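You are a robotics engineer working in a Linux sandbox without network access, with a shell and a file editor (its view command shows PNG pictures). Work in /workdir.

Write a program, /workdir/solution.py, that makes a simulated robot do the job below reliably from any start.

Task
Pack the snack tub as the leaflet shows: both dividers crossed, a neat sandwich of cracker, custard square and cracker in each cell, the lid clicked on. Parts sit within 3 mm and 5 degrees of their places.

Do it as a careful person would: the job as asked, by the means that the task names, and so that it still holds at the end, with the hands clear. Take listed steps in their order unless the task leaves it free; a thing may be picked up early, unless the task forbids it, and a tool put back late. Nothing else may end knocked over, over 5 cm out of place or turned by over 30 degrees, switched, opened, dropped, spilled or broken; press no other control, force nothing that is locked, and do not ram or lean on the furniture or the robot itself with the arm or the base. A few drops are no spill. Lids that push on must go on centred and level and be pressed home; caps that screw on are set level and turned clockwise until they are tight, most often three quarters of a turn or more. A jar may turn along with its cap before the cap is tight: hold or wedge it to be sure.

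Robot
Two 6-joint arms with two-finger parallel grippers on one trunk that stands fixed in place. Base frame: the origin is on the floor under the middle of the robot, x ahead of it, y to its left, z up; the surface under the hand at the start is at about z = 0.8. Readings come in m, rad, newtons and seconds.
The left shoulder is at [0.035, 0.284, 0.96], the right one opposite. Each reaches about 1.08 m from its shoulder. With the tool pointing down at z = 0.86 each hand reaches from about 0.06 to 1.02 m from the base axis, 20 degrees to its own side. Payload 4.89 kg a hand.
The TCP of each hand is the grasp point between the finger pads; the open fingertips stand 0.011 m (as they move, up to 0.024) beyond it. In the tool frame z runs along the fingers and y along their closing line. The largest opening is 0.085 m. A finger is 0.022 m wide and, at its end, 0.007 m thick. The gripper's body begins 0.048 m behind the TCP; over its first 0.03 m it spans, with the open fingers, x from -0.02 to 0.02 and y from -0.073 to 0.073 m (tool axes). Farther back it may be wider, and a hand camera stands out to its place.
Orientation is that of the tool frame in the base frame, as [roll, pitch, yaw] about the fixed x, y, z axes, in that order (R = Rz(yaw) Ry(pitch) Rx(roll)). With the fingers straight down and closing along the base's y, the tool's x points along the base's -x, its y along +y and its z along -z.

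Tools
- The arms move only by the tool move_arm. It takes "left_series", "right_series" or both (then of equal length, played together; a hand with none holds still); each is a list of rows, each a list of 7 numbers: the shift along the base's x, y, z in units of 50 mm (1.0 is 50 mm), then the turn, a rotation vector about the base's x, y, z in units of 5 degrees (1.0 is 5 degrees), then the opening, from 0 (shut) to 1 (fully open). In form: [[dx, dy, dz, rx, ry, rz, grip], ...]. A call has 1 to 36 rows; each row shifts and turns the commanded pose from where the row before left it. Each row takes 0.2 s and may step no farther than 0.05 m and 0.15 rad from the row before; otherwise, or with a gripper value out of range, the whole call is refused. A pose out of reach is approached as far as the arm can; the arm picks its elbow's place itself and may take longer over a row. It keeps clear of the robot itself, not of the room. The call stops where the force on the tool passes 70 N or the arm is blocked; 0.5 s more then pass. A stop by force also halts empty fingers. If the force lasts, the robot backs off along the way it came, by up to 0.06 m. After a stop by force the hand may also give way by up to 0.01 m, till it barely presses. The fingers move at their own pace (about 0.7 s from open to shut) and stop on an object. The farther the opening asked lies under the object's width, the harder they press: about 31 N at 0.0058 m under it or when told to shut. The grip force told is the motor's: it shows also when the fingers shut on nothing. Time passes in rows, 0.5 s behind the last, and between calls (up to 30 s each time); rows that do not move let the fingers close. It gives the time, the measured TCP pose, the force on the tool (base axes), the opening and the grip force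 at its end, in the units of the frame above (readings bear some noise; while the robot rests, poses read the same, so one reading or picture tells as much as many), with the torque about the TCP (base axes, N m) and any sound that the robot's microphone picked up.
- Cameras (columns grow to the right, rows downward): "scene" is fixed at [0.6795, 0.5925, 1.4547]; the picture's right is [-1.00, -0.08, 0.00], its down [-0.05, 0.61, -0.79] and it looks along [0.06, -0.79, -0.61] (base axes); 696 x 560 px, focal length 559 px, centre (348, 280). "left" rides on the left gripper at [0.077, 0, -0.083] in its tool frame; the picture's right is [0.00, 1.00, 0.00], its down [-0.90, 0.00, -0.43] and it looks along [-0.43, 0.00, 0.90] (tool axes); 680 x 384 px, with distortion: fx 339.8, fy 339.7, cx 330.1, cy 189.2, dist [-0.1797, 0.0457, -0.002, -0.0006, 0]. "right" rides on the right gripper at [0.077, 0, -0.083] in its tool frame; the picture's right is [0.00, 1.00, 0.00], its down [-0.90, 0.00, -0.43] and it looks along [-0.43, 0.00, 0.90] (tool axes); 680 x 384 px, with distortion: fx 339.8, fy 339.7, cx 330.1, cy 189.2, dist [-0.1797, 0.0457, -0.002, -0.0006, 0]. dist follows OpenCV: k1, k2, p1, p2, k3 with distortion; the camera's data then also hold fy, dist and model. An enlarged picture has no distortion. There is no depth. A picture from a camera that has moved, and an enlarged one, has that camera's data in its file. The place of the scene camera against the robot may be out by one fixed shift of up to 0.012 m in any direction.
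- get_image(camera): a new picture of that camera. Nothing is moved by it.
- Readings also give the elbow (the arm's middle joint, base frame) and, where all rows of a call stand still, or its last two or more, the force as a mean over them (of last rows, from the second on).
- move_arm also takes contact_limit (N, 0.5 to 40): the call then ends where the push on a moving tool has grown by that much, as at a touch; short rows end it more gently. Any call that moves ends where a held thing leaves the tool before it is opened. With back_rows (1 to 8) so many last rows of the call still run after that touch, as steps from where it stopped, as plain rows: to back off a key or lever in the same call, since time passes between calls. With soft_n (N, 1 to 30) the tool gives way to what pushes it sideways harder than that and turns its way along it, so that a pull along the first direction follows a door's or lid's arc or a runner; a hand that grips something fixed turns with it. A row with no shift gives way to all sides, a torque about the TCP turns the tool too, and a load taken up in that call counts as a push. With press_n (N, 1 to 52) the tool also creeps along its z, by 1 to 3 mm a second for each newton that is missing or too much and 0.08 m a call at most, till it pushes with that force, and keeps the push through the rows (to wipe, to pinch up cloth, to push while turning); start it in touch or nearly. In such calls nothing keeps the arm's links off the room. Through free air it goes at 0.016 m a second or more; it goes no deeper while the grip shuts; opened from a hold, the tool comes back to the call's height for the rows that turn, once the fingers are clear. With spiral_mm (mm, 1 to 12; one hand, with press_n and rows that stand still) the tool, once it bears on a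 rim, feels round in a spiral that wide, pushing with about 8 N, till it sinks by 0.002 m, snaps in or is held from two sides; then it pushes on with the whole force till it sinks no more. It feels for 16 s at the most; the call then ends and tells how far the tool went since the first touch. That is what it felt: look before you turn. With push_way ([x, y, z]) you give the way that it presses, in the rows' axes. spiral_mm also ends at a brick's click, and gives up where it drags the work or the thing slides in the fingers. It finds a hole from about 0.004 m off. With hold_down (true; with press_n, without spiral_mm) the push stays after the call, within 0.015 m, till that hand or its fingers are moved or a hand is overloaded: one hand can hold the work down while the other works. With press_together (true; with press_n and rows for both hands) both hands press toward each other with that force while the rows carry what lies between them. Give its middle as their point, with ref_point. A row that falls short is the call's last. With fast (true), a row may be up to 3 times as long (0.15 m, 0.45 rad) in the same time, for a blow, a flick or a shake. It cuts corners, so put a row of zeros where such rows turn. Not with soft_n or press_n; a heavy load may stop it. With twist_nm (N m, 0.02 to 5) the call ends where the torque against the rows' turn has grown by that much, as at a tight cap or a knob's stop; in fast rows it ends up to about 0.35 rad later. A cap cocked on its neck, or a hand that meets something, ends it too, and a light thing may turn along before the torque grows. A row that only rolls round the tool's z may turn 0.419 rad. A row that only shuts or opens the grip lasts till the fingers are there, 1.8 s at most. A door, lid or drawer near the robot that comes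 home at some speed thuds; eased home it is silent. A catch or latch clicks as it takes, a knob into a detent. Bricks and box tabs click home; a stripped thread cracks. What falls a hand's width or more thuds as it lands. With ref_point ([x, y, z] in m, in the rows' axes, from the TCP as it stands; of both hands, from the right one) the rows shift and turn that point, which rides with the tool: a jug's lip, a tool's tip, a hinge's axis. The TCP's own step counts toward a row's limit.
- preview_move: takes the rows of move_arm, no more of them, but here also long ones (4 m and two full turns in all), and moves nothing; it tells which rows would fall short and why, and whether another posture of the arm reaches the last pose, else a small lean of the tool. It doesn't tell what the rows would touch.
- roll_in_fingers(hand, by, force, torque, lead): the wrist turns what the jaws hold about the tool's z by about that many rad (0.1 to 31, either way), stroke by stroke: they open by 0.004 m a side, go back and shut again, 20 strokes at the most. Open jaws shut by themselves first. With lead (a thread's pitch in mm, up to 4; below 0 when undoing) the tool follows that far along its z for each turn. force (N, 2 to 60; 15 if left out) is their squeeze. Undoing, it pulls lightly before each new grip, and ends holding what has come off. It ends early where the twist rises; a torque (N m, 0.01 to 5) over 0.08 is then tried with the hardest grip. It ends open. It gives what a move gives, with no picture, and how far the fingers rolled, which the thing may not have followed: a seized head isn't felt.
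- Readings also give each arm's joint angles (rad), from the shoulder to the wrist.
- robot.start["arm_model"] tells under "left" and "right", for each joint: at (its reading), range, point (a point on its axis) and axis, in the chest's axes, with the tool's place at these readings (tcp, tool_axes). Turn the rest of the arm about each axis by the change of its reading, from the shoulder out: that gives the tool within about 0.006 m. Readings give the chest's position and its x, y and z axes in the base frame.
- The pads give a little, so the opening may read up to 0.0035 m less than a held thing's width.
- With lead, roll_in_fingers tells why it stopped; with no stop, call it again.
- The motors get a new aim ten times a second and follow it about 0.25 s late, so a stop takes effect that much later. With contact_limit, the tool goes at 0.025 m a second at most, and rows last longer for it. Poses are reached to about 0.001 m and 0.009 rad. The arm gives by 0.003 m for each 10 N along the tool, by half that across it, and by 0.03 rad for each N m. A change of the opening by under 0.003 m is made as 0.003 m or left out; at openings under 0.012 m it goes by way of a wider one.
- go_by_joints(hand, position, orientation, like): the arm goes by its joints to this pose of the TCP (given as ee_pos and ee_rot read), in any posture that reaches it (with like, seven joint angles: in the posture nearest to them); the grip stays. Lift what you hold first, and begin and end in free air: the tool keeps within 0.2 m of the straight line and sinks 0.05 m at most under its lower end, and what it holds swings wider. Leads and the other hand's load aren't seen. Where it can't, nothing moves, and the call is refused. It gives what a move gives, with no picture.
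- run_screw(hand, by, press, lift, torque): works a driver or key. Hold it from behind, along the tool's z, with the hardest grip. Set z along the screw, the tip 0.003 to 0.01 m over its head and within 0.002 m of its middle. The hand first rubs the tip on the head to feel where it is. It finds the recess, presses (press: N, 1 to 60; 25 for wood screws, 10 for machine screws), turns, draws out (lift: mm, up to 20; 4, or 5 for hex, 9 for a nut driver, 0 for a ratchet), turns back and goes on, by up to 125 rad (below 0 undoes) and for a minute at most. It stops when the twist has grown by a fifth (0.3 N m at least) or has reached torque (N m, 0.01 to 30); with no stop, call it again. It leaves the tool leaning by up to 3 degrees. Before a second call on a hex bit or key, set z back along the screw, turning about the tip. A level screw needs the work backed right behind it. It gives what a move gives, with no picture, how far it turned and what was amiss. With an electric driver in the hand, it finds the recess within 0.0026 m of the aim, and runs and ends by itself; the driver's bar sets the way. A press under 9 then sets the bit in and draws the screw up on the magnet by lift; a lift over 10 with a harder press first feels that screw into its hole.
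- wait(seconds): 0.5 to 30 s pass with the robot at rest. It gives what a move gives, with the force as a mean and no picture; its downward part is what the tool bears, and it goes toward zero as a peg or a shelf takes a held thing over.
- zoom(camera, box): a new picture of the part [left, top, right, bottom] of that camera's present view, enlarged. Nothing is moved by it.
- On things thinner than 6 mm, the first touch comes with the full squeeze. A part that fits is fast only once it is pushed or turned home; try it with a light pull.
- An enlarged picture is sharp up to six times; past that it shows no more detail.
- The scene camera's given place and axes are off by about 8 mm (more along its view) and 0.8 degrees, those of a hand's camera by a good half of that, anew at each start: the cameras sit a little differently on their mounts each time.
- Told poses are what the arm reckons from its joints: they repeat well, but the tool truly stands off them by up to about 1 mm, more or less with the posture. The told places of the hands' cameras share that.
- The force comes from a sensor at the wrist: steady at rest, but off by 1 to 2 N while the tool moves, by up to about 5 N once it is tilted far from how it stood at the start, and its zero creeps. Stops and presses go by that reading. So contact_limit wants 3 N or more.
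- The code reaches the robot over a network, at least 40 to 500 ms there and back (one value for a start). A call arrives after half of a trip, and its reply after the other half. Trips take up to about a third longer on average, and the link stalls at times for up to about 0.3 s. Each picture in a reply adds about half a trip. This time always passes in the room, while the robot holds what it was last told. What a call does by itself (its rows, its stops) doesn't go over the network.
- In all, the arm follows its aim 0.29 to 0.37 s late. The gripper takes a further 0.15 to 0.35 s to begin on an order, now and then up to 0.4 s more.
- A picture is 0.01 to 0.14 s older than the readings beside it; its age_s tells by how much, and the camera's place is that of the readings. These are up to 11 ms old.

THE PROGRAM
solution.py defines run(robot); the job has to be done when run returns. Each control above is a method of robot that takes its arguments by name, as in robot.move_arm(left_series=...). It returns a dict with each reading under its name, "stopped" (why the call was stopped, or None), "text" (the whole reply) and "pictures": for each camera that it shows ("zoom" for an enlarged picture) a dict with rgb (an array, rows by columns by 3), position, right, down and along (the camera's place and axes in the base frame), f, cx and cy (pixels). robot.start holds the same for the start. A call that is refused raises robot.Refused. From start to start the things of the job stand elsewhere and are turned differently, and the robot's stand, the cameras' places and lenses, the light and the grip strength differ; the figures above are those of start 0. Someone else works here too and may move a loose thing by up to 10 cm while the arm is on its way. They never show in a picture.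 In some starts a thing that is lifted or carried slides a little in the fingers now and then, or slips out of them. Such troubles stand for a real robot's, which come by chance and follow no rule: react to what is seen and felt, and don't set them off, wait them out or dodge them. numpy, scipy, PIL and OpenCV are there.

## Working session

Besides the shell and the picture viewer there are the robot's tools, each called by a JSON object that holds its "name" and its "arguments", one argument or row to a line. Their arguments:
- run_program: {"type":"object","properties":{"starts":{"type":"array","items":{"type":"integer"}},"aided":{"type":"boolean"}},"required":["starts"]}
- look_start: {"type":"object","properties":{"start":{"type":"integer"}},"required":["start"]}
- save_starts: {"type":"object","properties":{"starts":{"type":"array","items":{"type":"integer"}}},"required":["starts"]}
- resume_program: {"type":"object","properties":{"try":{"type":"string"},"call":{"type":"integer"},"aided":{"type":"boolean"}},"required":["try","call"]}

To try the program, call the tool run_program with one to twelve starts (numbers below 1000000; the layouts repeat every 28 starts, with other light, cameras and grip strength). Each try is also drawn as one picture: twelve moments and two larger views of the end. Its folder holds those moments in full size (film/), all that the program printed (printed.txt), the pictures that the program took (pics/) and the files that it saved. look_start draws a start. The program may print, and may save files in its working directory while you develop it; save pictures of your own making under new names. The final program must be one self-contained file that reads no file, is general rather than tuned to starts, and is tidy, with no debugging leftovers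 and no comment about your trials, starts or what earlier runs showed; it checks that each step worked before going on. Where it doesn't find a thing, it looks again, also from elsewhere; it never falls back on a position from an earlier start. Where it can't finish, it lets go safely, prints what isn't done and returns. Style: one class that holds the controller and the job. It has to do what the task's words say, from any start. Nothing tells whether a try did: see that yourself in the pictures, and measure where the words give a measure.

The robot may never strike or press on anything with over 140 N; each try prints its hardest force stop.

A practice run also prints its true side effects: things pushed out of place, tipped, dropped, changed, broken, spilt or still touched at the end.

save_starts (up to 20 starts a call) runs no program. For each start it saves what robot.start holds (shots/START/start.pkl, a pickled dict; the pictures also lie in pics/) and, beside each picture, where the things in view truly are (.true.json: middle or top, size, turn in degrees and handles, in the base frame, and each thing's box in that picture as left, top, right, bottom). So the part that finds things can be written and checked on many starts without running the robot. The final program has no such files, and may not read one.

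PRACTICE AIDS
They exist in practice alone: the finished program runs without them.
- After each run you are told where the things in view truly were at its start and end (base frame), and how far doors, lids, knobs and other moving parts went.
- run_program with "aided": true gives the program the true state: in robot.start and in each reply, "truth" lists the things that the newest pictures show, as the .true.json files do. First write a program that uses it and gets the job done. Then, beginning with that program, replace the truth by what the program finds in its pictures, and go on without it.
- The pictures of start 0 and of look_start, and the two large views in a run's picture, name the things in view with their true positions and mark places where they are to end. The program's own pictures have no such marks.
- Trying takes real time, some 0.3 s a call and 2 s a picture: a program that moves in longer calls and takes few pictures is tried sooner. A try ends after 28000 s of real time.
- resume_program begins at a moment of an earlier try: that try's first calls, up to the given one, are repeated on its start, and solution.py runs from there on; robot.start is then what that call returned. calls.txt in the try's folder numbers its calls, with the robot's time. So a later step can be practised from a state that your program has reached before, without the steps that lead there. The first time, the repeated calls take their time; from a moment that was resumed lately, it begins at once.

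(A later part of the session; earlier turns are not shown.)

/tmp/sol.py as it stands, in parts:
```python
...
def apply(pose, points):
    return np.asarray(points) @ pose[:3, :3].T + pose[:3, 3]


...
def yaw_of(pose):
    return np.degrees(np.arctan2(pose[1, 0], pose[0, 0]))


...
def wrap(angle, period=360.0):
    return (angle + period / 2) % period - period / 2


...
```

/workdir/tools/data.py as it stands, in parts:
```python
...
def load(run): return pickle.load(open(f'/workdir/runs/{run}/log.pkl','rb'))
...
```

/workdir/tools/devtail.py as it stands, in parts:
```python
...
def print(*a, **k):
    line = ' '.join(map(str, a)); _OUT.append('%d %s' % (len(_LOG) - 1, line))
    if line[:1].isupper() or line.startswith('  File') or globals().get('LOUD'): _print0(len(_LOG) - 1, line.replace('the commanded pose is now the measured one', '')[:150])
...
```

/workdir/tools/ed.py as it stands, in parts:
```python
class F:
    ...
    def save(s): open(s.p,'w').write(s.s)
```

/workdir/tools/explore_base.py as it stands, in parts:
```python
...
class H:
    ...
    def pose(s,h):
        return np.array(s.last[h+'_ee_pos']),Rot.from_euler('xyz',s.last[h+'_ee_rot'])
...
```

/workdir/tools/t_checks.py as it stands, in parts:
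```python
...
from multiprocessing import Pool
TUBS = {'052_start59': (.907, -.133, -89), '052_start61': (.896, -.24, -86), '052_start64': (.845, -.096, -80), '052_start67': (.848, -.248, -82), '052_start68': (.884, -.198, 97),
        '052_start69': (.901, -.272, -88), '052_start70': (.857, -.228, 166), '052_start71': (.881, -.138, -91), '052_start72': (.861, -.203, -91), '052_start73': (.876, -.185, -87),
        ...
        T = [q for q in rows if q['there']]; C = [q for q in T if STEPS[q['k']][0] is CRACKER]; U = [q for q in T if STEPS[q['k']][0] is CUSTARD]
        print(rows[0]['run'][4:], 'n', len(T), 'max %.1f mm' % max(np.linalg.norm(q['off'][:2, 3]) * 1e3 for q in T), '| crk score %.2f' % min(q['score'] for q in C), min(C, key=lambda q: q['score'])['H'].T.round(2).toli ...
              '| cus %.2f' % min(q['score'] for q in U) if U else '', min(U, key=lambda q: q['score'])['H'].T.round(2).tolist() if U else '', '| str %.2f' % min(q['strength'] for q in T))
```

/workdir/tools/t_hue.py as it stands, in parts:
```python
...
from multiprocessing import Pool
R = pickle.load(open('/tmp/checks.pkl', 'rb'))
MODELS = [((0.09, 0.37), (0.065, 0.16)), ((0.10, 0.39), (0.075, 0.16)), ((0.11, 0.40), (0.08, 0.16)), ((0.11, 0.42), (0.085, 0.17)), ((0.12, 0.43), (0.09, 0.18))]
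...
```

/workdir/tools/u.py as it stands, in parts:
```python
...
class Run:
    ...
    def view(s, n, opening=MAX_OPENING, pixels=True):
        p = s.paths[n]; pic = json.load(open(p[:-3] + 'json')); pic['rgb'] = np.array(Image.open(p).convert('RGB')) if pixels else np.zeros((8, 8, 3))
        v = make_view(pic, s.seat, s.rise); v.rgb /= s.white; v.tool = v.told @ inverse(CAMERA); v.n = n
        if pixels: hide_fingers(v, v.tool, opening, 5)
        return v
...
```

View /workdir/runs/069_start302/film.png

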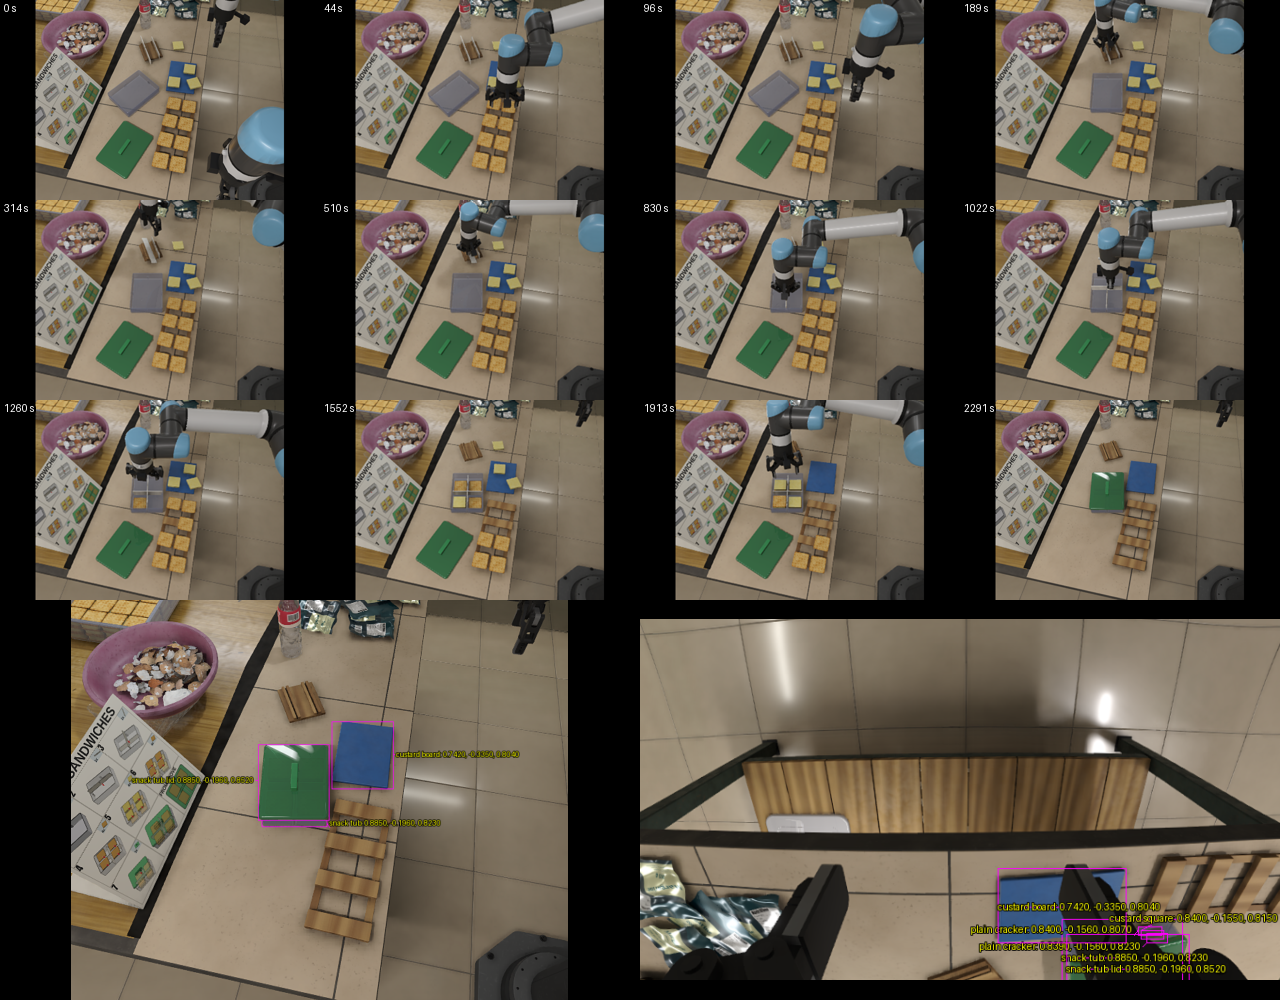

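```bash
cd /workdir/tools; cat > t_end2.py <<'EOF'
import numpy as np
E = {
300: "T .891 -.159 94; d .892 -.159 .819 4; c .853 -.113 .823 -86; c .859 -.21 .807 -86; c .851 -.113 .807 -86; u .852 -.112 .815 94; L .891 -.159 .852 -86",
301: "T .848 -.159 -93; d .849 -.16 .819 -93; d .848 -.159 .819 -3; c .814 -.109 .823 -93; c .811 -.205 .807 -93; u .814 -.109 .815 177; c .882 -.209 .807 -92; u .886 -.113 .815 177; c .813 -.109 .807 -93; c .886 -.113 .807 -93; L .848 -.159 .852 -93",
302: "T .885 -.196 -79; d .885 -.196 .819 12; c .839 -.156 .823 -78; u .859 -.251 .815 -168; c .84 -.156 .807 -78; u .84 -.155 .815 11; c .859 -.25 .807 -79; L .885 -.196 .852 -79",
303: "T .812 -.229 -90; d .813 -.229 .819 -90; d .813 -.229 .819 0; c .776 -.181 .823 -90; u .849 -.181 .815 -90; c .776 -.181 .807 -90; u .776 -.181 .815 90; c .775 -.277 .807 -90; c .848 -.278 .807 -90; c .848 -.18 .823 -90; c .848 -.181 .807 -90; u .777 -.278 .815 90; L .812 -.229 .852 -90",
304: "T .825 -.077 7; d .826 -.078 .819 7; c .774 -.047 .823 -83; c .781 -.118 .823 -83; u .781 -.119 .815 96; c .773 -.047 .807 -84; c .781 -.12 .807 -174; u .87 -.036 .815 -84; c .869 -.037 .807 -83; u .773 -.046 .815 -173; L .825 -.077 .852 -173",
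305: "T .893 -.131 105; c .845 -.093 .823 -76; c .846 -.093 .807 -75; c .915 -.075 .807 -75; u .846 -.093 .815 105; L .893 -.131 .852 -75",
306: "T .852 -.09 -86; d .852 -.089 .819 4; c .82 -.14 .823 -86; c .812 -.044 .823 -86; c .812 -.045 .807 -86; c .82 -.141 .807 -85; u .813 -.044 .815 -86; u .82 -.14 .815 -176; L .852 -.09 .852 -86",
307: "T .856 -.18 -88; d .856 -.18 .819 3; c .818 -.133 .823 -88; u .889 -.131 .815 93; c .818 -.134 .807 -88; c .889 -.131 .807 -88; u .817 -.134 .815 -178; L .856 -.18 .852 -88",
308: "T .894 -.205 91; c .857 -.158 .823 -89; c .856 -.157 .807 -89; c .928 -.156 .807 -89; c .931 -.253 .807 -89; L .894 -.205 .852 -89",
309: "T .799 -.052 -90; d .799 -.052 .819 -90; d .8 -.052 .819 0; c .764 -.1 .823 -91; c .764 -.004 .823 -90; u .763 -.1 .815 -90; c .765 -.003 .807 -90; c .834 -.1 .807 -90; u .763 -.003 .815 0; c .763 -.1 .807 -90; u .837 -.1 .815 -90; L .799 -.052 .852 -90",
}
for s, text in E.items():
    rows = [r.split() for r in text.split(";")]
    x, y, yaw = map(float, rows[0][1:]); a = np.radians(yaw); R = np.array([[np.cos(a), np.sin(a)], [-np.sin(a), np.cos(a)]])
    out = []
    for k, *v in rows[1:]:
        px, py, pz, pyaw = map(float, v); l = R @ [px - x, py - y]
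        e = np.linalg.norm(abs(l) - [0.0485, 0.036] if k in "cu" else l) * 1e3
        out.append((e, abs((pyaw - yaw + 45) % 90 - 45), k))
    print(s, len(out), "parts  max %.1f mm  %.0f deg |" % (max(o[0] for o in out), max(o[1] for o in out)), " ".join("%s%.1f" % (o[2], o[0]) for o in out))
EOF
python3 t_end2.py
python3 - <<'EOF'
s=open('t_checks.py').read()
i=s.index('TUBS = {'); j=s.index('def one')
s=s[:i]+"""TUBS = {'069_start300': (.891,-.159,94), '069_start301': (.848,-.159,-93), '069_start302': (.885,-.196,-79), '069_start303': (.812,-.229,-90), '069_start304': (.825,-.077,7),
 '069_start305': (.893,-.131,105), '069_start306': (.852,-.09,-86), '069_start307': (.856,-.18,-88), '069_start308': (.894,-.205,91), '069_start309': (.799,-.052,-90)}
"""+s[j:]
i=s.index("        print(rows[0]['run'][4:]")
s=s[:i]+"""        print(rows[0]['run'][4:], 'n', len(T), 'max %.1f mm %.1f deg |' % (max(np.linalg.norm(q['off'][:2, 3]) * 1e3 for q in T), max(abs(wrap(yaw_of(q['off']), 90)) for q in T)), ' '.join('%.1f' % (np.linalg.norm(q['off'][:2, 3]) * 1e3) for q in T))
"""
open('t_checks2.py','w').write(s)
EOF
time timeout 550 python3 t_checks2.py; cat u.py
```

```text
300 6 parts  max 1.3 mm  0 deg | d1.0 c1.3 c0.5 c0.7 u1.2 L0.0
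301 10 parts  max 1.6 mm  1 deg | d1.4 d0.0 c0.7 c1.6 u0.7 c0.7 u0.7 c1.6 c0.7 L0.0
302 7 parts  max 1.6 mm  1 deg | d0.0 c1.6 u0.5 c0.8 u0.5 c0.5 L0.0
303 12 parts  max 1.1 mm  0 deg | d1.0 d1.0 c0.5 u1.1 c0.5 u0.5 c1.1 c0.5 c0.5 c0.5 u1.1 L0.0
304 10 parts  max 1.7 mm  1 deg | d1.4 c1.5 c0.7 u0.4 c0.6 c1.4 u1.4 c1.7 u1.3 L0.0
305 5 parts  max 0.8 mm  1 deg | c0.8 c0.6 c0.3 u0.6 L0.0
306 8 parts  max 1.1 mm  1 deg | d1.0 c1.0 c0.7 c1.1 c0.5 u0.3 u1.0 L0.0
307 7 parts  max 1.8 mm  1 deg | d0.0 c0.4 u1.5 c1.3 c1.5 u1.8 L0.0
308 5 parts  max 1.2 mm  0 deg | c0.9 c1.2 c1.2 c0.2 L0.0
309 11 parts  max 2.1 mm  1 deg | d0.0 d1.0 c1.1 c1.1 u0.5 c2.1 c1.1 u0.5 c0.5 u2.1 L0.0
start300 n 12 max 1.3 mm 0.6 deg | 0.6 0.3 0.8 0.4 0.4 0.9 1.3 0.6 0.5 0.8 0.9 1.3
start301 n 12 max 1.3 mm 0.7 deg | 0.6 0.5 1.3 0.3 0.3 0.5 0.5 0.6 0.2 0.7 0.2 0.5
start302 n 12 max 1.4 mm 1.1 deg | 1.3 0.3 0.4 0.1 0.8 0.5 0.7 0.2 1.4 0.6 0.6 0.8
start303 n 12 max 1.2 mm 0.8 deg | 0.2 0.4 0.6 1.2 0.1 0.3 0.7 0.3 0.6 0.2 0.9 0.3
start304 n 12 max 1.7 mm 0.4 deg | 0.1 0.6 0.5 1.2 0.9 0.4 0.8 1.7 0.6 0.8 0.4 1.2
start305 n 12 max 1.1 mm 0.8 deg | 0.9 0.6 0.2 1.0 1.0 0.6 0.7 0.5 1.1 0.3 0.3 0.7
start306 n 12 max 1.6 mm 0.7 deg | 0.2 1.6 0.9 0.6 0.8 0.8 0.4 0.1 0.7 1.1 0.9 0.3
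start307 n 12 max 1.0 mm 0.7 deg | 0.8 0.2 0.0 0.3 0.6 0.5 0.6 0.4 0.3 1.0 0.2 0.4
start308 n 12 max 1.1 mm 0.4 deg | 0.7 0.1 1.1 0.1 0.3 0.7 0.9 0.4 0.5 0.5 0.4 0.5
start309 n 12 max 1.5 mm 0.8 deg | 0.8 0.9 0.6 0.2 1.0 1.5 1.0 0.6 0.7 0.5 0.8 0.7
"""helpers for unaided runs: recalibrate from the saved pictures"""
import glob, json, sys, os, pickle, numpy as np, cv2
from PIL import Image
exec(open(os.environ.get('SOL', '/workdir/solution.py')).read())
num = lambda p: int(p.split('/')[-1].split('_')[0])
class Run:
    def __init__(s, name):
        s.dir = f'/workdir/runs/{name}/pics/'; s.paths = {num(p): p for p in sorted(glob.glob(s.dir + '*_right.png'), key=num) if num(p) > 0}; s.ids = list(s.paths)
        s.seat, s.rise, s.white = np.eye(4), 0.0, 1.0; cache = f'/tmp/cal_{name}.pkl'
        if not os.path.exists(cache):
            cal = [s.view(n) for n in s.ids[:11]]; white = table_colour(cal[:2])
            middle = apply(cal[2].pose, [0, 0, 0.20]); middle[2] = CRACKER.top
            solved = solve_seat(cal[2:] + cal[:2], middle); h = solved.points[abs(solved.points[:, 2] - CRACKER.top) < 0.006, 2]
            pickle.dump((solved.seat, CRACKER.top - np.median(h), white), open(cache, 'wb'))
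        s.seat, s.rise, s.white = pickle.load(open(cache, 'rb'))
    def view(s, n, opening=MAX_OPENING, pixels=True):
        p = s.paths[n]; pic = json.load(open(p[:-3] + 'json')); pic['rgb'] = np.array(Image.open(p).convert('RGB')) if pixels else np.zeros((8, 8, 3))
        v = make_view(pic, s.seat, s.rise); v.rgb /= s.white; v.tool = v.told @ inverse(CAMERA); v.n = n
        if pixels: hide_fingers(v, v.tool, opening, 5)
        return v
    def listing(s, a, b):
        for n in s.ids:
            if a <= n <= b:
                v = s.view(n, pixels=False); t = v.tool; aim = apply(v.pose, [0, 0, (0.82 - v.pose[2, 3]) / v.pose[2, 2]])
                print(n, t[:3, 3].round(4), 'yaw %.0f tilt %.0f aim' % (tool_yaw(t), tilt_of(t)), aim[:2].round(3))
    def sheet(s, ids, cols=4, w=476):
        ims = []
        for n in ids:
            im = np.array(Image.open(s.paths[n]).convert('RGB').resize((w, w * 384 // 680))); cv2.putText(im, f"#{n}", (4, 18), 0, 0.6, (255, 0, 0), 2); ims.append(im)
        ims += [0 * ims[0]] * (-len(ims) % cols)
        Image.fromarray(np.vstack([np.hstack(ims[i:i + cols]) for i in range(0, len(ims), cols)])).save('/workdir/view/a.png')
real	0m30.610s
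user	0m53.990s
sys	0m1.148s
```

```bash
cd /workdir/tools; cat > /tmp/sheet10.py <<'EOF'
exec(open('u.py').read())
R = pickle.load(open('/tmp/checks.pkl','rb'))
tiles=[]
for rows in R:
    name=rows[0]['run']; r=Run(name); q=[q for q in rows if q['there']][-1]
    a=np.array(Image.open(r.paths[q['ids'][0]]).convert('RGB'))[20:364,140:520]
    b=np.array(Image.open(r.paths[r.ids[-1]]).convert('RGB'))[20:364,140:520]
    t=np.vstack([cv2.resize(a,(280,254)),cv2.resize(b,(280,254))]); cv2.putText(t,name[-3:],(4,20),0,0.7,(255,0,0),2); tiles.append(t)
Image.fromarray(np.vstack([np.hstack(tiles[:5]),np.hstack(tiles[5:])])).save('/workdir/view/ten_a.png')
EOF
PYTHONPATH=.:$PYTHONPATH python3 /tmp/sheet10.py; for s in 300 301 302 303 304 305 306 307 308 309; do echo $s $(grep -ci click ../runs/069_start$s/calls.txt); done; tail -25 ../runs/069_start302/calls.txt | cut -c1-200
```

```text
300 0
301 0
302 0
303 0
304 0
305 0
306 0
307 0
308 0
309 0
1220 2244.2 s move_arm
1221 2245.9 s move_arm
1222 2247.7 s move_arm
1223 2249.4 s move_arm
1224 2251.1 s move_arm
1225 2252.8 s move_arm
1226 2254.5 s move_arm
1227 2256.2 s move_arm
1228 2257.9 s move_arm
1229 2259.7 s move_arm
1230 2261.4 s move_arm
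1231 2263.2 s move_arm
1232 2264.9 s move_arm
1233 2266.6 s move_arm
1234 2268.5 s move_arm
1235 2270.2 s move_arm
1236 2271.9 s move_arm
1237 2273.4 s move_arm
1238 2274.9 s move_arm
1239 2276.2 s move_arm
1240 2280.2 s move_arm
1241 2280.3 s get_image
1242 2286.1 s move_arm
1243 2286.2 s get_image
1244 2290.9 s move_arm
```

View /workdir/view/ten_a.png

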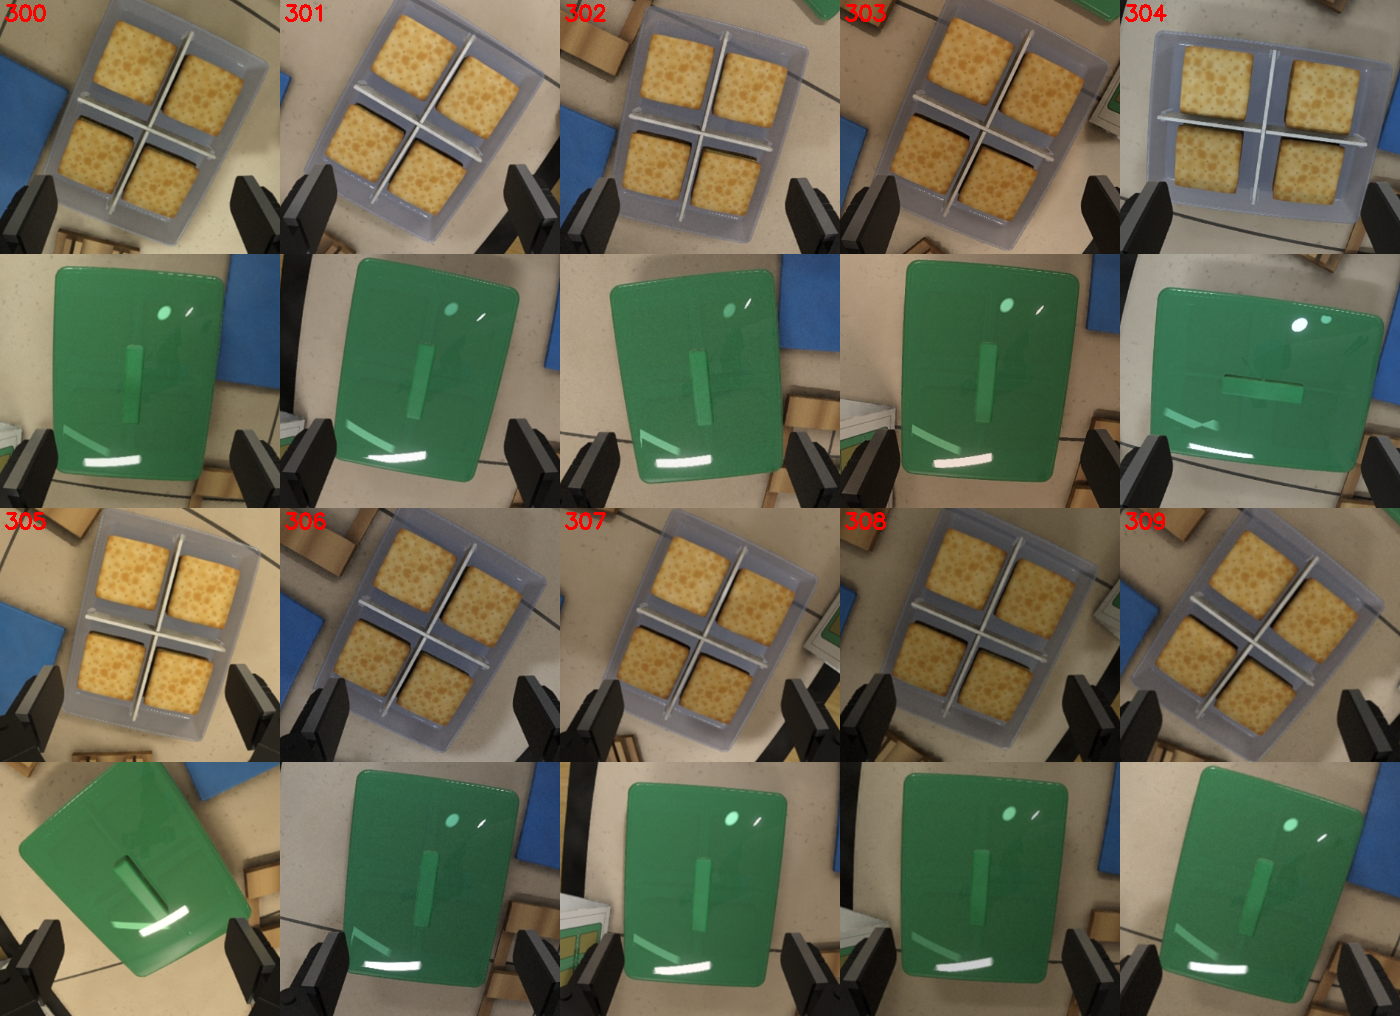

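```bash
cd /workdir; cmp solution.py runs/069_start300/solution.py && echo "same as tested"; for d in runs/*; do if [ -f $d/solution.py ] && ! grep -q '"truth"\|'"'truth'" $d/solution.py; then echo "$(basename $d) calls=$(wc -l < $d/calls.txt) :: $(tail -1 $d/printed.txt | cut -c1-110)"; fi; done; echo; grep -n "^class \|open(\|import \|truth\|print(" solution.py; grep -n -i "start [0-9]\|trial\|earlier run\|debug\|TODO" solution.py
```

```text
same as tested
005_start1 calls=65 :: 1.83 times; it has an f, cx and cy of its own {'f': 622.0, 'cx': 339.7, 'cy': 82.5}
008_start0 calls=185 :: 
009_start0 calls=41 :: down [3] err [0.87 1.28 0.22] [-0.01 -0.19  0.  ]
010_start0 calls=161 :: RuntimeError: rim
011_start1 calls=287 :: RuntimeError: ribs
012_start1 calls=95 :: LookupError: the long divider isn't in the fingers as it should be
013_start1 calls=332 :: LookupError: no tub is where one was seen
014_start1 calls=632 :: RuntimeError: the cracker could not be put in its place
015_start1 calls=667 :: RuntimeError: the custard square could not be put in its place
016_start1 calls=736 :: Looking again: the fingers closed to 70 mm on the lid.
017_start1 calls=141 ::   left -20.0 34.28 0.8663 [0.08, 0.19, 0.01] []
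018_start0 calls=897 ::    weight 4.21
018_start19 calls=800 ::    weight 3.99
018_start2 calls=690 :: RuntimeError: the cracker could not be put in its place
019_start10 calls=385 :: RuntimeError: the short divider could not be put in its place
019_start13 calls=797 :: 185 Looking again: no long divider is in sight.
019_start14 calls=741 :: 
019_start22 calls=276 :: RuntimeError: the long divider could not be put in its place
019_start25 calls=808 :: 180 Looking again: no long divider is in sight.
019_start3 calls=51 :: LookupError: the tub is not in sight
019_start5 calls=811 :: 192 Looking again: the arm was stopped: stopped in row 4 (right hand): the held thing left the tool; .
019_start8 calls=869 :: 602 Looking again: no custard square is in sight.
021_start0 calls=44 :: 
023_start0 calls=348 :: 348 Sits True
024_start0 calls=145 :: 145 rz.15 by rx1 [-0.03, -0.07, 0.21, 0.61, 0.7, 0.71, 0.71, 1.23, 1.23, 1.23, 1.69] [-0.1  0.3  0.   0.  -0.1
026_start1 calls=954 :: 954 The tub is packed and its lid is on.
026_start3 calls=546 :: 546 Stopped: the short divider could not be put in its place. Not packed: short divider, cracker, cracker, cra
026_start4 calls=839 :: 839 The tub is packed and its lid is on.
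026_start6 calls=814 :: 814 Stopped: the custard square could not be put in its place. Not packed: custard square, custard square, cus
026_start7 calls=886 :: 886 The tub is packed and its lid is on.
026_start9 calls=793 :: 793 The tub is packed and its lid is on.
027_start6 calls=610 :: 58 58 55 ['58.9/0.1N', '55.5/0.0N', '55.5/0.1N'] 160.8
028_start1 calls=613 :: 613 Stopped: the cracker could not be put in its place. Not packed: cracker, cracker, cracker, cracker, custar
028_start3 calls=603 :: 603 Stopped: the cracker could not be put in its place. Not packed: cracker, cracker, cracker, cracker, custar
028_start4 calls=1369 :: 1369 The tub is packed and its lid is on.
028_start6 calls=655 :: 655 Stopped: the cracker could not be put in its place. Not packed: cracker, cracker, cracker, custard square,
029_start1 calls=1137 :: 778 At [  -7.9 -156.2  -15.5] -5.0 10.2 tub [ 0.8933 -0.0329] -97.8
030_start1 calls=553 :: 194 At [-57.   25.6  -1.5] 0.9 27.7 tub [ 0.7991 -0.0202] -90.9
031_start6 calls=515 :: 96 At [-48.4  35.1 -16.7] 0.2 0.0 tub [ 0.8548 -0.0945] -72.7
032_start1 calls=853 :: RuntimeError: the cracker could not be put in its place
033_start1 calls=502 :: 102 Nudge cracker False [ 1.6 -9.9 -0. ] 0 0
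037_start1 calls=1973 :: 1973 The tub is packed and its lid is on.
037_start12 calls=1764 :: 1764 The tub is packed and its lid is on.
037_start3 calls=848 :: 848 Stopped: the custard square could not be put in its place. Not packed: custard square, custard square, cus
037_start6 calls=1282 :: 1282 The tub is packed and its lid is on.
038_start39 calls=822 :: 822 The tub is packed and its lid is on.
038_start43 calls=1141 :: 1141 The tub is packed and its lid is on.
038_start44 calls=972 :: 972 The tub is packed and its lid is on.
038_start45 calls=957 :: 957 The tub is packed and its lid is on.
038_start46 calls=685 :: 685 Stopped: the short divider could not be put in its place. Not packed: short divider, cracker, cracker, cra
038_start48 calls=876 :: 876 The tub is packed and its lid is on.
038_start49 calls=941 :: 941 The tub is packed and its lid is on.
038_start51 calls=940 :: 940 The tub is packed and its lid is on.
039_start39 calls=219 :: RuntimeError: done
039_start43 calls=219 :: RuntimeError: done
040_start39 calls=177 :: hard 59.2/0.0 43.6/30.9 43.6/30.4 60.5/0.1 55.6/0.0 55.6/0.1 60.5/0.0 53.6/0.0 53.6/0.0
040_start43 calls=177 :: hard 59.3/0.1 48.0/22.9 48.0/22.8 60.1/0.0 56.2/0.0 56.2/0.2 60.1/0.0 53.0/0.0 53.0/0.2
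040_start48 calls=177 :: hard 59.2/0.0 51.7/24.9 51.7/24.8 60.9/0.0 55.8/0.1 55.8/0.0 59.5/0.1 54.4/3.0 54.4/3.8
041_start3 calls=243 :: 243 Gave up the long divider could not be put in its place
041_start46 calls=528 :: 528 Gave up the long divider could not be put in its place
042_start3 calls=283 :: 283 Gave up the long divider could not be put in its place
042_start46 calls=474 :: 315 Looking again: staged.
052_start59 calls=984 :: The tub is packed and its lid is on.
052_start61 calls=1007 :: The tub is packed and its lid is on.
052_start64 calls=975 :: The tub is packed and its lid is on.
052_start67 calls=910 :: The tub is packed and its lid is on.
052_start68 calls=993 :: The tub is packed and its lid is on.
052_start69 calls=920 :: The tub is packed and its lid is on.
052_start70 calls=977 :: The tub is packed and its lid is on.
052_start71 calls=1001 :: The tub is packed and its lid is on.
052_start72 calls=1133 :: The tub is packed and its lid is on.
052_start73 calls=1102 :: The tub is packed and its lid is on.
053_start101 calls=933 :: The tub is packed and its lid is on.
053_start56 calls=956 :: The tub is packed and its lid is on.
053_start57 calls=931 :: The tub is packed and its lid is on.
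053_start58 calls=1521 :: The tub is packed and its lid is on.
053_start60 calls=1089 :: The tub is packed and its lid is on.
053_start62 calls=1284 :: Stopped: the cracker could not be put in its place. Not packed: cracker, cracker, cracker, cracker, custard sq
053_start63 calls=971 :: The tub is packed and its lid is on.
053_start65 calls=896 :: The tub is packed and its lid is on.
053_start66 calls=1038 :: The tub is packed and its lid is on.
053_start74 calls=847 :: The tub is packed and its lid is on.
062_start75 calls=944 :: The tub is packed and its lid is on.
062_start76 calls=52 :: Stopped: the right camera could not be calibrated. Not packed: long divider, short divider, cracker, cracker, 
062_start77 calls=838 :: The tub is packed and its lid is on.
062_start78 calls=936 :: The tub is packed and its lid is on.
062_start79 calls=990 :: The tub is packed and its lid is on.
062_start80 calls=968 :: The tub is packed and its lid is on.
062_start81 calls=900 :: The tub is packed and its lid is on.
062_start82 calls=979 :: The tub is packed and its lid is on.
062_start83 calls=836 :: The tub is packed and its lid is on.
062_start90 calls=980 :: The tub is packed and its lid is on.
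067_start212 calls=898 :: The tub is packed and its lid is on.
067_start219 calls=865 :: The tub is packed and its lid is on.
067_start235 calls=1076 :: The tub is packed and its lid is on.
067_start236 calls=903 :: The tub is packed and its lid is on.
067_start248 calls=1153 :: Stopped: the custard square could not be put in its place. Not packed: custard square, cracker, cracker, crack
067_start257 calls=967 :: The tub is packed and its lid is on.
067_start263 calls=841 :: The tub is packed and its lid is on.
067_start76 calls=1053 :: The tub is packed and its lid is on.
069_start300 calls=905 :: The tub is packed and its lid is on.
069_start301 calls=1033 :: The tub is packed and its lid is on.
069_start302 calls=1244 :: The tub is packed and its lid is on.
069_start303 calls=953 :: The tub is packed and its lid is on.
069_start304 calls=1017 :: The tub is packed and its lid is on.
069_start305 calls=924 :: The tub is packed and its lid is on.
069_start306 calls=920 :: The tub is packed and its lid is on.
069_start307 calls=905 :: The tub is packed and its lid is on.
069_start308 calls=887 :: The tub is packed and its lid is on.
069_start309 calls=918 :: The tub is packed and its lid is on.

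2:from contextlib import suppress
3:from types import SimpleNamespace
5:import cv2
6:import numpy as np
7:from scipy.optimize import least_squares
8:from scipy.spatial.transform import Rotation
312:def footprint(kind, pose, margin=0.0):
921:    corners = footprint(kind, pose, margin)
973:class SnackPacker:
1213:            box_round(RACK, np.concatenate([footprint(CRACKER, pose) for pose in racked]))
1214:        dividers = [footprint(kind, pose) for kind in (LONG, SHORT) for pose in self.known[kind.name]]
1620:        ground = cv2.convexHull(np.float32(np.concatenate([footprint(kind, pose)
1632:            if all(cv2.pointPolygonTest(ground, tuple(corner), True) > -0.01 for corner in footprint(TUB, goal)) \
1911:                print(f"Looking again: the {kind.name} doesn't sit right.")
1913:                print(f"Looking again: {trouble}.")
1922:        print(f"Stopped: {reason}. Not packed: {left or 'nothing'}.")
1933:            print("The tub is packed and its lid is on.")
456:    trials = np.stack(np.meshgrid(*slides, turns, indexing="ij"), -1).reshape(-1, 4)
457:    score = np.zeros(len(trials))
466:            score += weight * np.interp(trials @ rate, offsets, row)
467:    best = trials[score.argmax()]
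```

```bash
cd /workdir; grep -n "click" solution.py; sed -n '/def put_lid\|def close_tub\|def press_lid\|def press_home/,+45p' solution.py | head -150
```

```text
992:        self.clicked = False
1855:            raise LookupError("the lid hasn't clicked on")
1856:        self.clicked = True
1863:            if not self.clicked:
```

View /workdir/runs/069_start304/film.png

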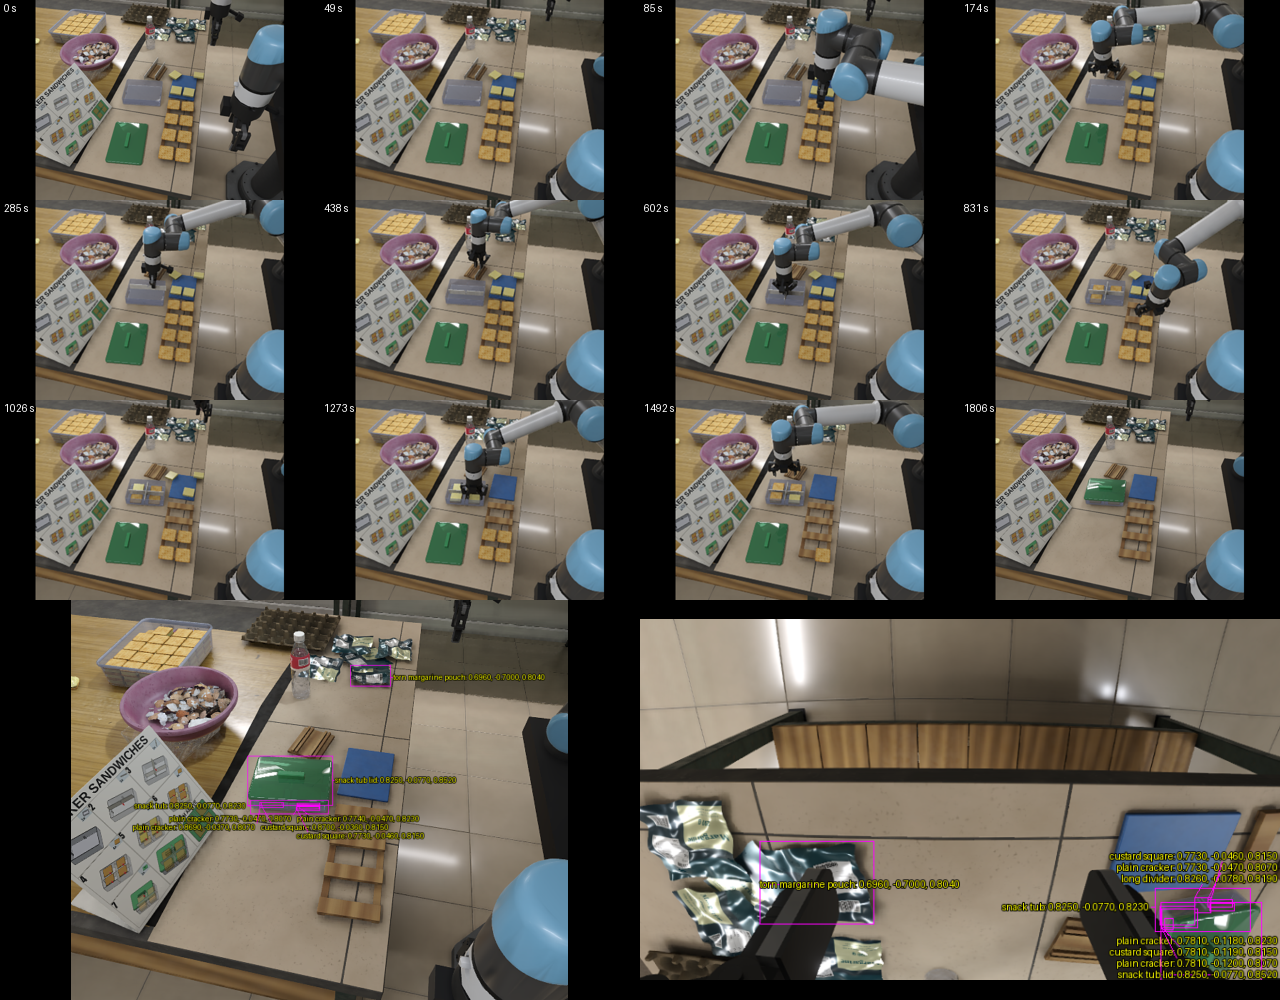

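View /workdir/runs/069_start303/film.png

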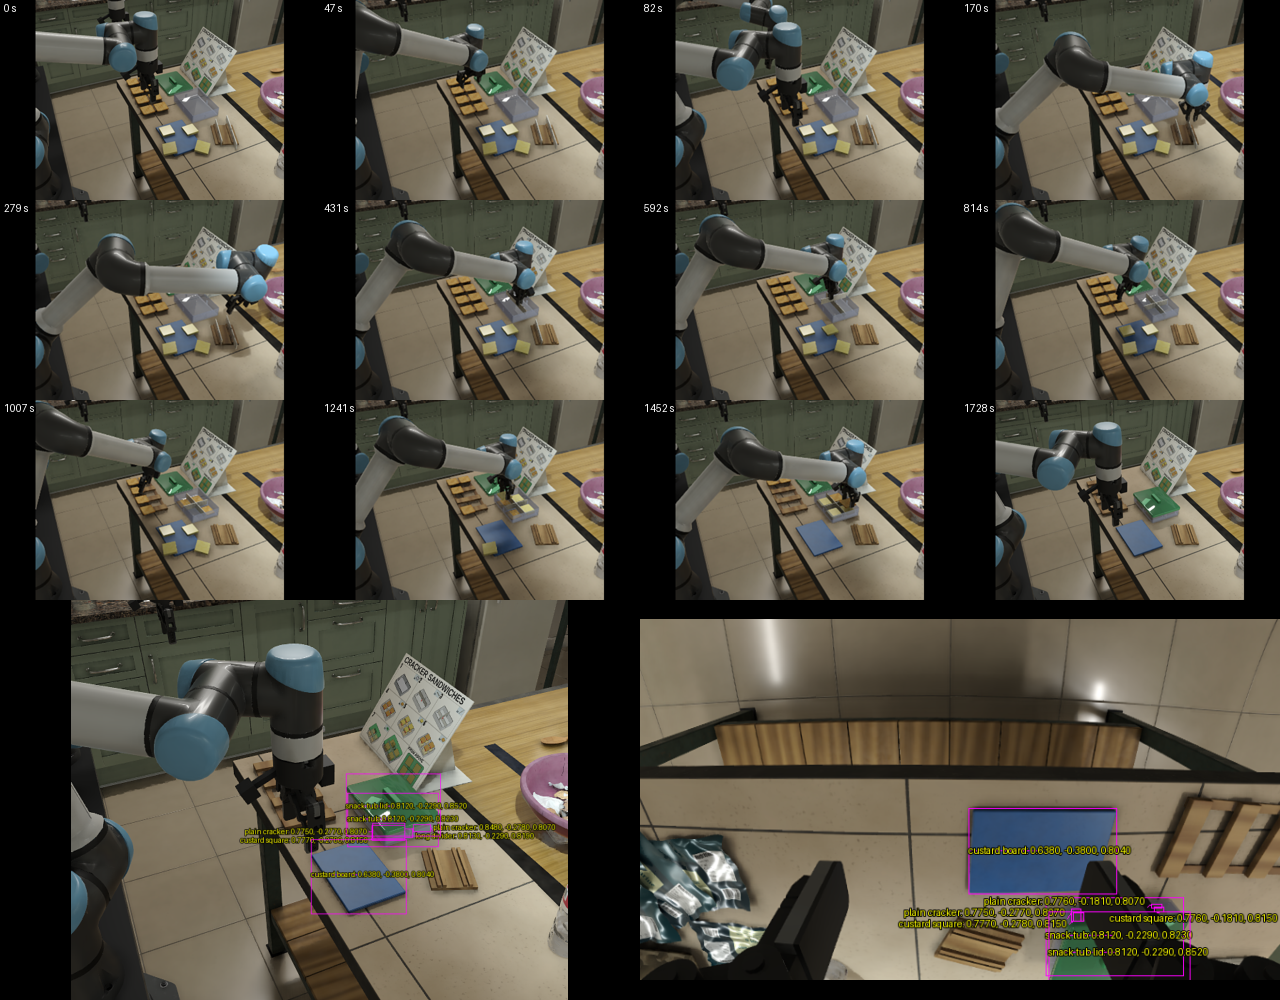

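```bash
cd /workdir; sed -n 1822,1937p solution.py; ls runs | head -12; for d in runs/00[0-7]*; do echo "$(basename $d) calls=$(wc -l < $d/calls.txt) lines=$(wc -l < $d/solution.py) truth=$(grep -c truth $d/solution.py)"; done; tail -2 runs/061*/printed.txt | cut -c1-150
```

```text
        self.carry(hand, self.tub @ place)
        self.line_up(hand, place)
        goal = self.tub @ place
        links = apply(self.tool_for(hand, goal),
                      [[x, 0, tip_length(kind.size[1]) - FINGER_DEPTH] for x in (-0.01, 0.01)])
        end = max(RIM_Z - links[:, 2].min(), 0.0)
        self.move(hand, shifted(self.tool(hand), (0.009 - self.height_over(hand, goal)) * UP),
                  step=0.002, contact_limit=4)
        self.sink(hand, self.height_over(hand, goal) - end)
        if self.height_over(hand, goal) > max(end + 0.002, 0.004):
            self.stray = goal
            raise LookupError(f"something lies in the {kind.name}'s place")
        self.release(hand)

    def close_lid(self, hand, kind, place):
        """Nests the lid on the rim, presses it home and tries it with a light pull."""
        goal = self.tub @ place
        self.carry(hand, goal)
        for _ in range(2):
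            self.look(hand)
            self.move(hand, shifted(self.tool_for(hand, goal), 0.015 * UP), step=0.005)
        bare = self.feel(hand)[0]
        if not self.work_in(hand, goal, 0.005) or self.height_over(hand, goal) < -0.002:
            raise LookupError("the lid doesn't nest on the tub")
        nested = self.tool(hand)
        for _ in range(20):
            force = self.feel(hand, 0.002)[0] - bare
            if "snap" in str(self.reply.get("heard")) or force > 45:
                break
        self.move(hand, shifted(nested, 0.002 * UP), step=0.003)
        weight = bare - self.feel(hand)[0]
        self.move(hand, shifted(nested, -0.002 * UP), step=0.001)
        if weight < 1.0:
            raise LookupError("the lid hasn't clicked on")
        self.clicked = True
        self.release(hand)

    def sits_right(self, kind, place):
        """Looks into the tub: True if the part is at its place. Else any that lies there is listed as loose."""
        self.take_turn(PACKER)
        if kind is LID:
            if not self.clicked:
                return False
            off = inverse(self.tub @ place) @ self.locate(PACKER, LID, self.tub @ place)[0]
            return abs(off[2, 3]) < 0.004 and tilt_of(off) < 2
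        tub, views = self.locate(PACKER, TUB, self.tub)
        goal = tub @ place
        if kind.thin:
            fit = fit_pose(views, kind, goal, freedom(y=0.005, z=0.003, pitch=0.03, yaw=0.05))
            found = [fit.pose] if fit.support > 0.6 else []
        else:
            found = self.notice(views, kind, tub[:2, 3] - 0.12, tub[:2, 3] + 0.12)
            if all(gap(pose, goal) > 0.03 for pose in found):
                # In deep shade the colour says little; a clear outline at just the right height will do.
                fit = fit_loose(views, kind, goal, 0.004, 5)
                found = [fit.pose] if fit.strength > 0.6 and abs(fit.pose - goal)[2, 3] < 0.0025 else []
        for pose in found:
            if is_at(kind, pose, goal):
                self.stray = None
                self.known[kind.name] = [other for other in self.known[kind.name] if other is not pose]
                return True
        return False

    def empty_hands(self):
        """Puts back what a hand still holds and lifts both hands clear."""
        for hand, arm in self.hands.items():
            if arm.load and self.holds(hand):
                self.lift_clear(hand, TRAVEL_Z + 0.015, 0.004)
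                self.set_down(hand, arm.load.origin)
            else:
                self.let_go(hand, min(self.reply[hand + "_gripper_width"] + 0.004 * self.holds(hand), MAX_OPENING))
                self.lift_clear(hand)

    def pack(self, kind, place):
        """One step of the leaflet, tried again till the part is seen to sit right."""
        put = self.insert_divider if kind.thin else self.close_lid if kind is LID else self.lay_food
        for attempt in range(ATTEMPTS):
            try:
                if attempt or not self.packed:
                    self.empty_hands()
                    self.survey(attempt)
                    self.make_tub_reachable()
                if attempt and self.sits_right(kind, place):
                    return
                hand = self.fetch(kind, place)
                if hand:
                    put(hand, kind, place)
                if self.sits_right(kind, place):
                    return
                print(f"Looking again: the {kind.name} doesn't sit right.")
            except LookupError as trouble:
                print(f"Looking again: {trouble}.")
        raise RuntimeError(f"the {kind.name} could not be put in its place")

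    def give_up(self, reason):
        """Lets go safely and tells what is left to do."""
        for step in (self.empty_hands, self.empty_hands, lambda: self.park(PACKER)):
            with suppress(LookupError, self.robot.Refused):
                step()
        left = ", ".join(kind.name for kind, _ in STEPS[len(self.packed):])
        print(f"Stopped: {reason}. Not packed: {left or 'nothing'}.")

    def run(self):
        try:
            for kind, place in STEPS:
                self.pack(kind, place)
                self.packed.append((kind, place))
            self.park(PACKER)
        except (RuntimeError, LookupError, self.robot.Refused) as reason:
            self.give_up(reason)
        else:
            print("The tub is packed and its lid is on.")


def run(robot):
    SnackPacker(robot).run()
002_start1
004_start1
005_start1
006_start1
007_start0
007_start10
007_start11
007_start13
007_start15
007_start17
007_start19
007_start2
002_start1 calls= lines= truth=
004_start1 calls=24 lines=48 truth=1
005_start1 calls=65 lines=61 truth=0
006_start1 calls=104 lines=77 truth=2
007_start0 calls=66 lines=111 truth=4
007_start10 calls=66 lines=111 truth=4
007_start11 calls=66 lines=111 truth=4
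007_start13 calls=66 lines=111 truth=4
007_start15 calls=66 lines=111 truth=4
007_start17 calls=66 lines=111 truth=4
007_start19 calls=66 lines=111 truth=4
007_start2 calls=66 lines=111 truth=4
007_start22 calls=66 lines=111 truth=4
007_start25 calls=66 lines=111 truth=4
1207 Lid off [0.7 1.6 1.7] 0.0
1208 The tub is packed and its lid is on.bash: runs/002_start1/calls.txt: No such file or directory
bash: runs/002_start1/solution.py: No such file or directory
grep: runs/002_start1/solution.py: No such file or directory
```

```bash
cd /workdir/tools; cat > /tmp/slips.py <<'EOF'
exec(open('u.py').read())
ims=[]
for name,(t0,t1) in {'069_start304':(150,1000),'069_start303':(150,700)}.items():
    r=Run(name); T={int(l.split()[0]):float(l.split()[1]) for l in open(f'../runs/{name}/calls.txt') if l.split() and l.split()[0].isdigit()}
    print(name, len(r.ids))
    for n in r.ids:
        v=r.view(n,pixels=False); t=v.tool; aim=apply(v.pose,[0,0,(0.82-v.pose[2,3])/v.pose[2,2]])
        if n<= (100 if '304' in name else 70) and n>13: print(n, t[:3,3].round(3), 'aim', aim[:2].round(3))
EOF
PYTHONPATH=.:$PYTHONPATH python3 /tmp/slips.py | head -170
```

```text
069_start304 201
15 [ 0.621 -0.099  1.081] aim [ 0.703 -0.102]
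18 [ 0.82  -0.12   1.081] aim [ 0.972 -0.123]
20 [0.666 0.022 0.914] aim [0.63  0.019]
23 [0.65  0.139 0.955] aim [0.626 0.136]
25 [ 0.654 -0.097  0.955] aim [ 0.629 -0.1  ]
27 [0.607 0.023 0.955] aim [0.63 0.02]
30 [0.633 0.025 0.938] aim [0.636 0.019]
33 [0.599 0.057 1.01 ] aim [0.634 0.017]
35 [0.534 0.023 0.989] aim [0.627 0.019]
38 [ 0.599 -0.012  1.009] aim [0.628 0.024]
40 [0.634 0.019 0.938] aim [0.629 0.025]
78 [ 0.62  -0.099  1.08 ] aim [ 0.703 -0.103]
81 [ 0.82  -0.121  1.081] aim [ 0.975 -0.124]
83 [ 0.819 -0.45   1.08 ] aim [ 0.97  -0.453]
86 [ 0.601 -0.45   1.08 ] aim [ 0.682 -0.453]
89 [ 0.845 -0.081  0.958] aim [ 0.836 -0.071]
91 [ 0.839 -0.064  0.959] aim [ 0.845 -0.074]
94 [ 0.832 -0.002  0.889] aim [ 0.824 -0.006]
96 [ 0.831 -0.002  0.874] aim [ 0.817 -0.007]
069_start303 174
16 [ 0.62 -0.1   1.08] aim [ 0.707 -0.102]
18 [ 0.82 -0.12  1.08] aim [ 0.976 -0.121]
21 [ 0.653 -0.115  0.912] aim [ 0.619 -0.12 ]
23 [0.64  0.005 0.955] aim [0.619 0.001]
26 [ 0.641 -0.235  0.955] aim [ 0.62  -0.239]
28 [ 0.593 -0.115  0.954] aim [ 0.619 -0.119]
31 [ 0.619 -0.112  0.937] aim [ 0.622 -0.116]
33 [ 0.586 -0.08   1.008] aim [ 0.623 -0.117]
36 [ 0.52  -0.115  0.988] aim [ 0.619 -0.118]
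38 [ 0.586 -0.15   1.009] aim [ 0.616 -0.116]
41 [ 0.62  -0.118  0.937] aim [ 0.615 -0.116]
```

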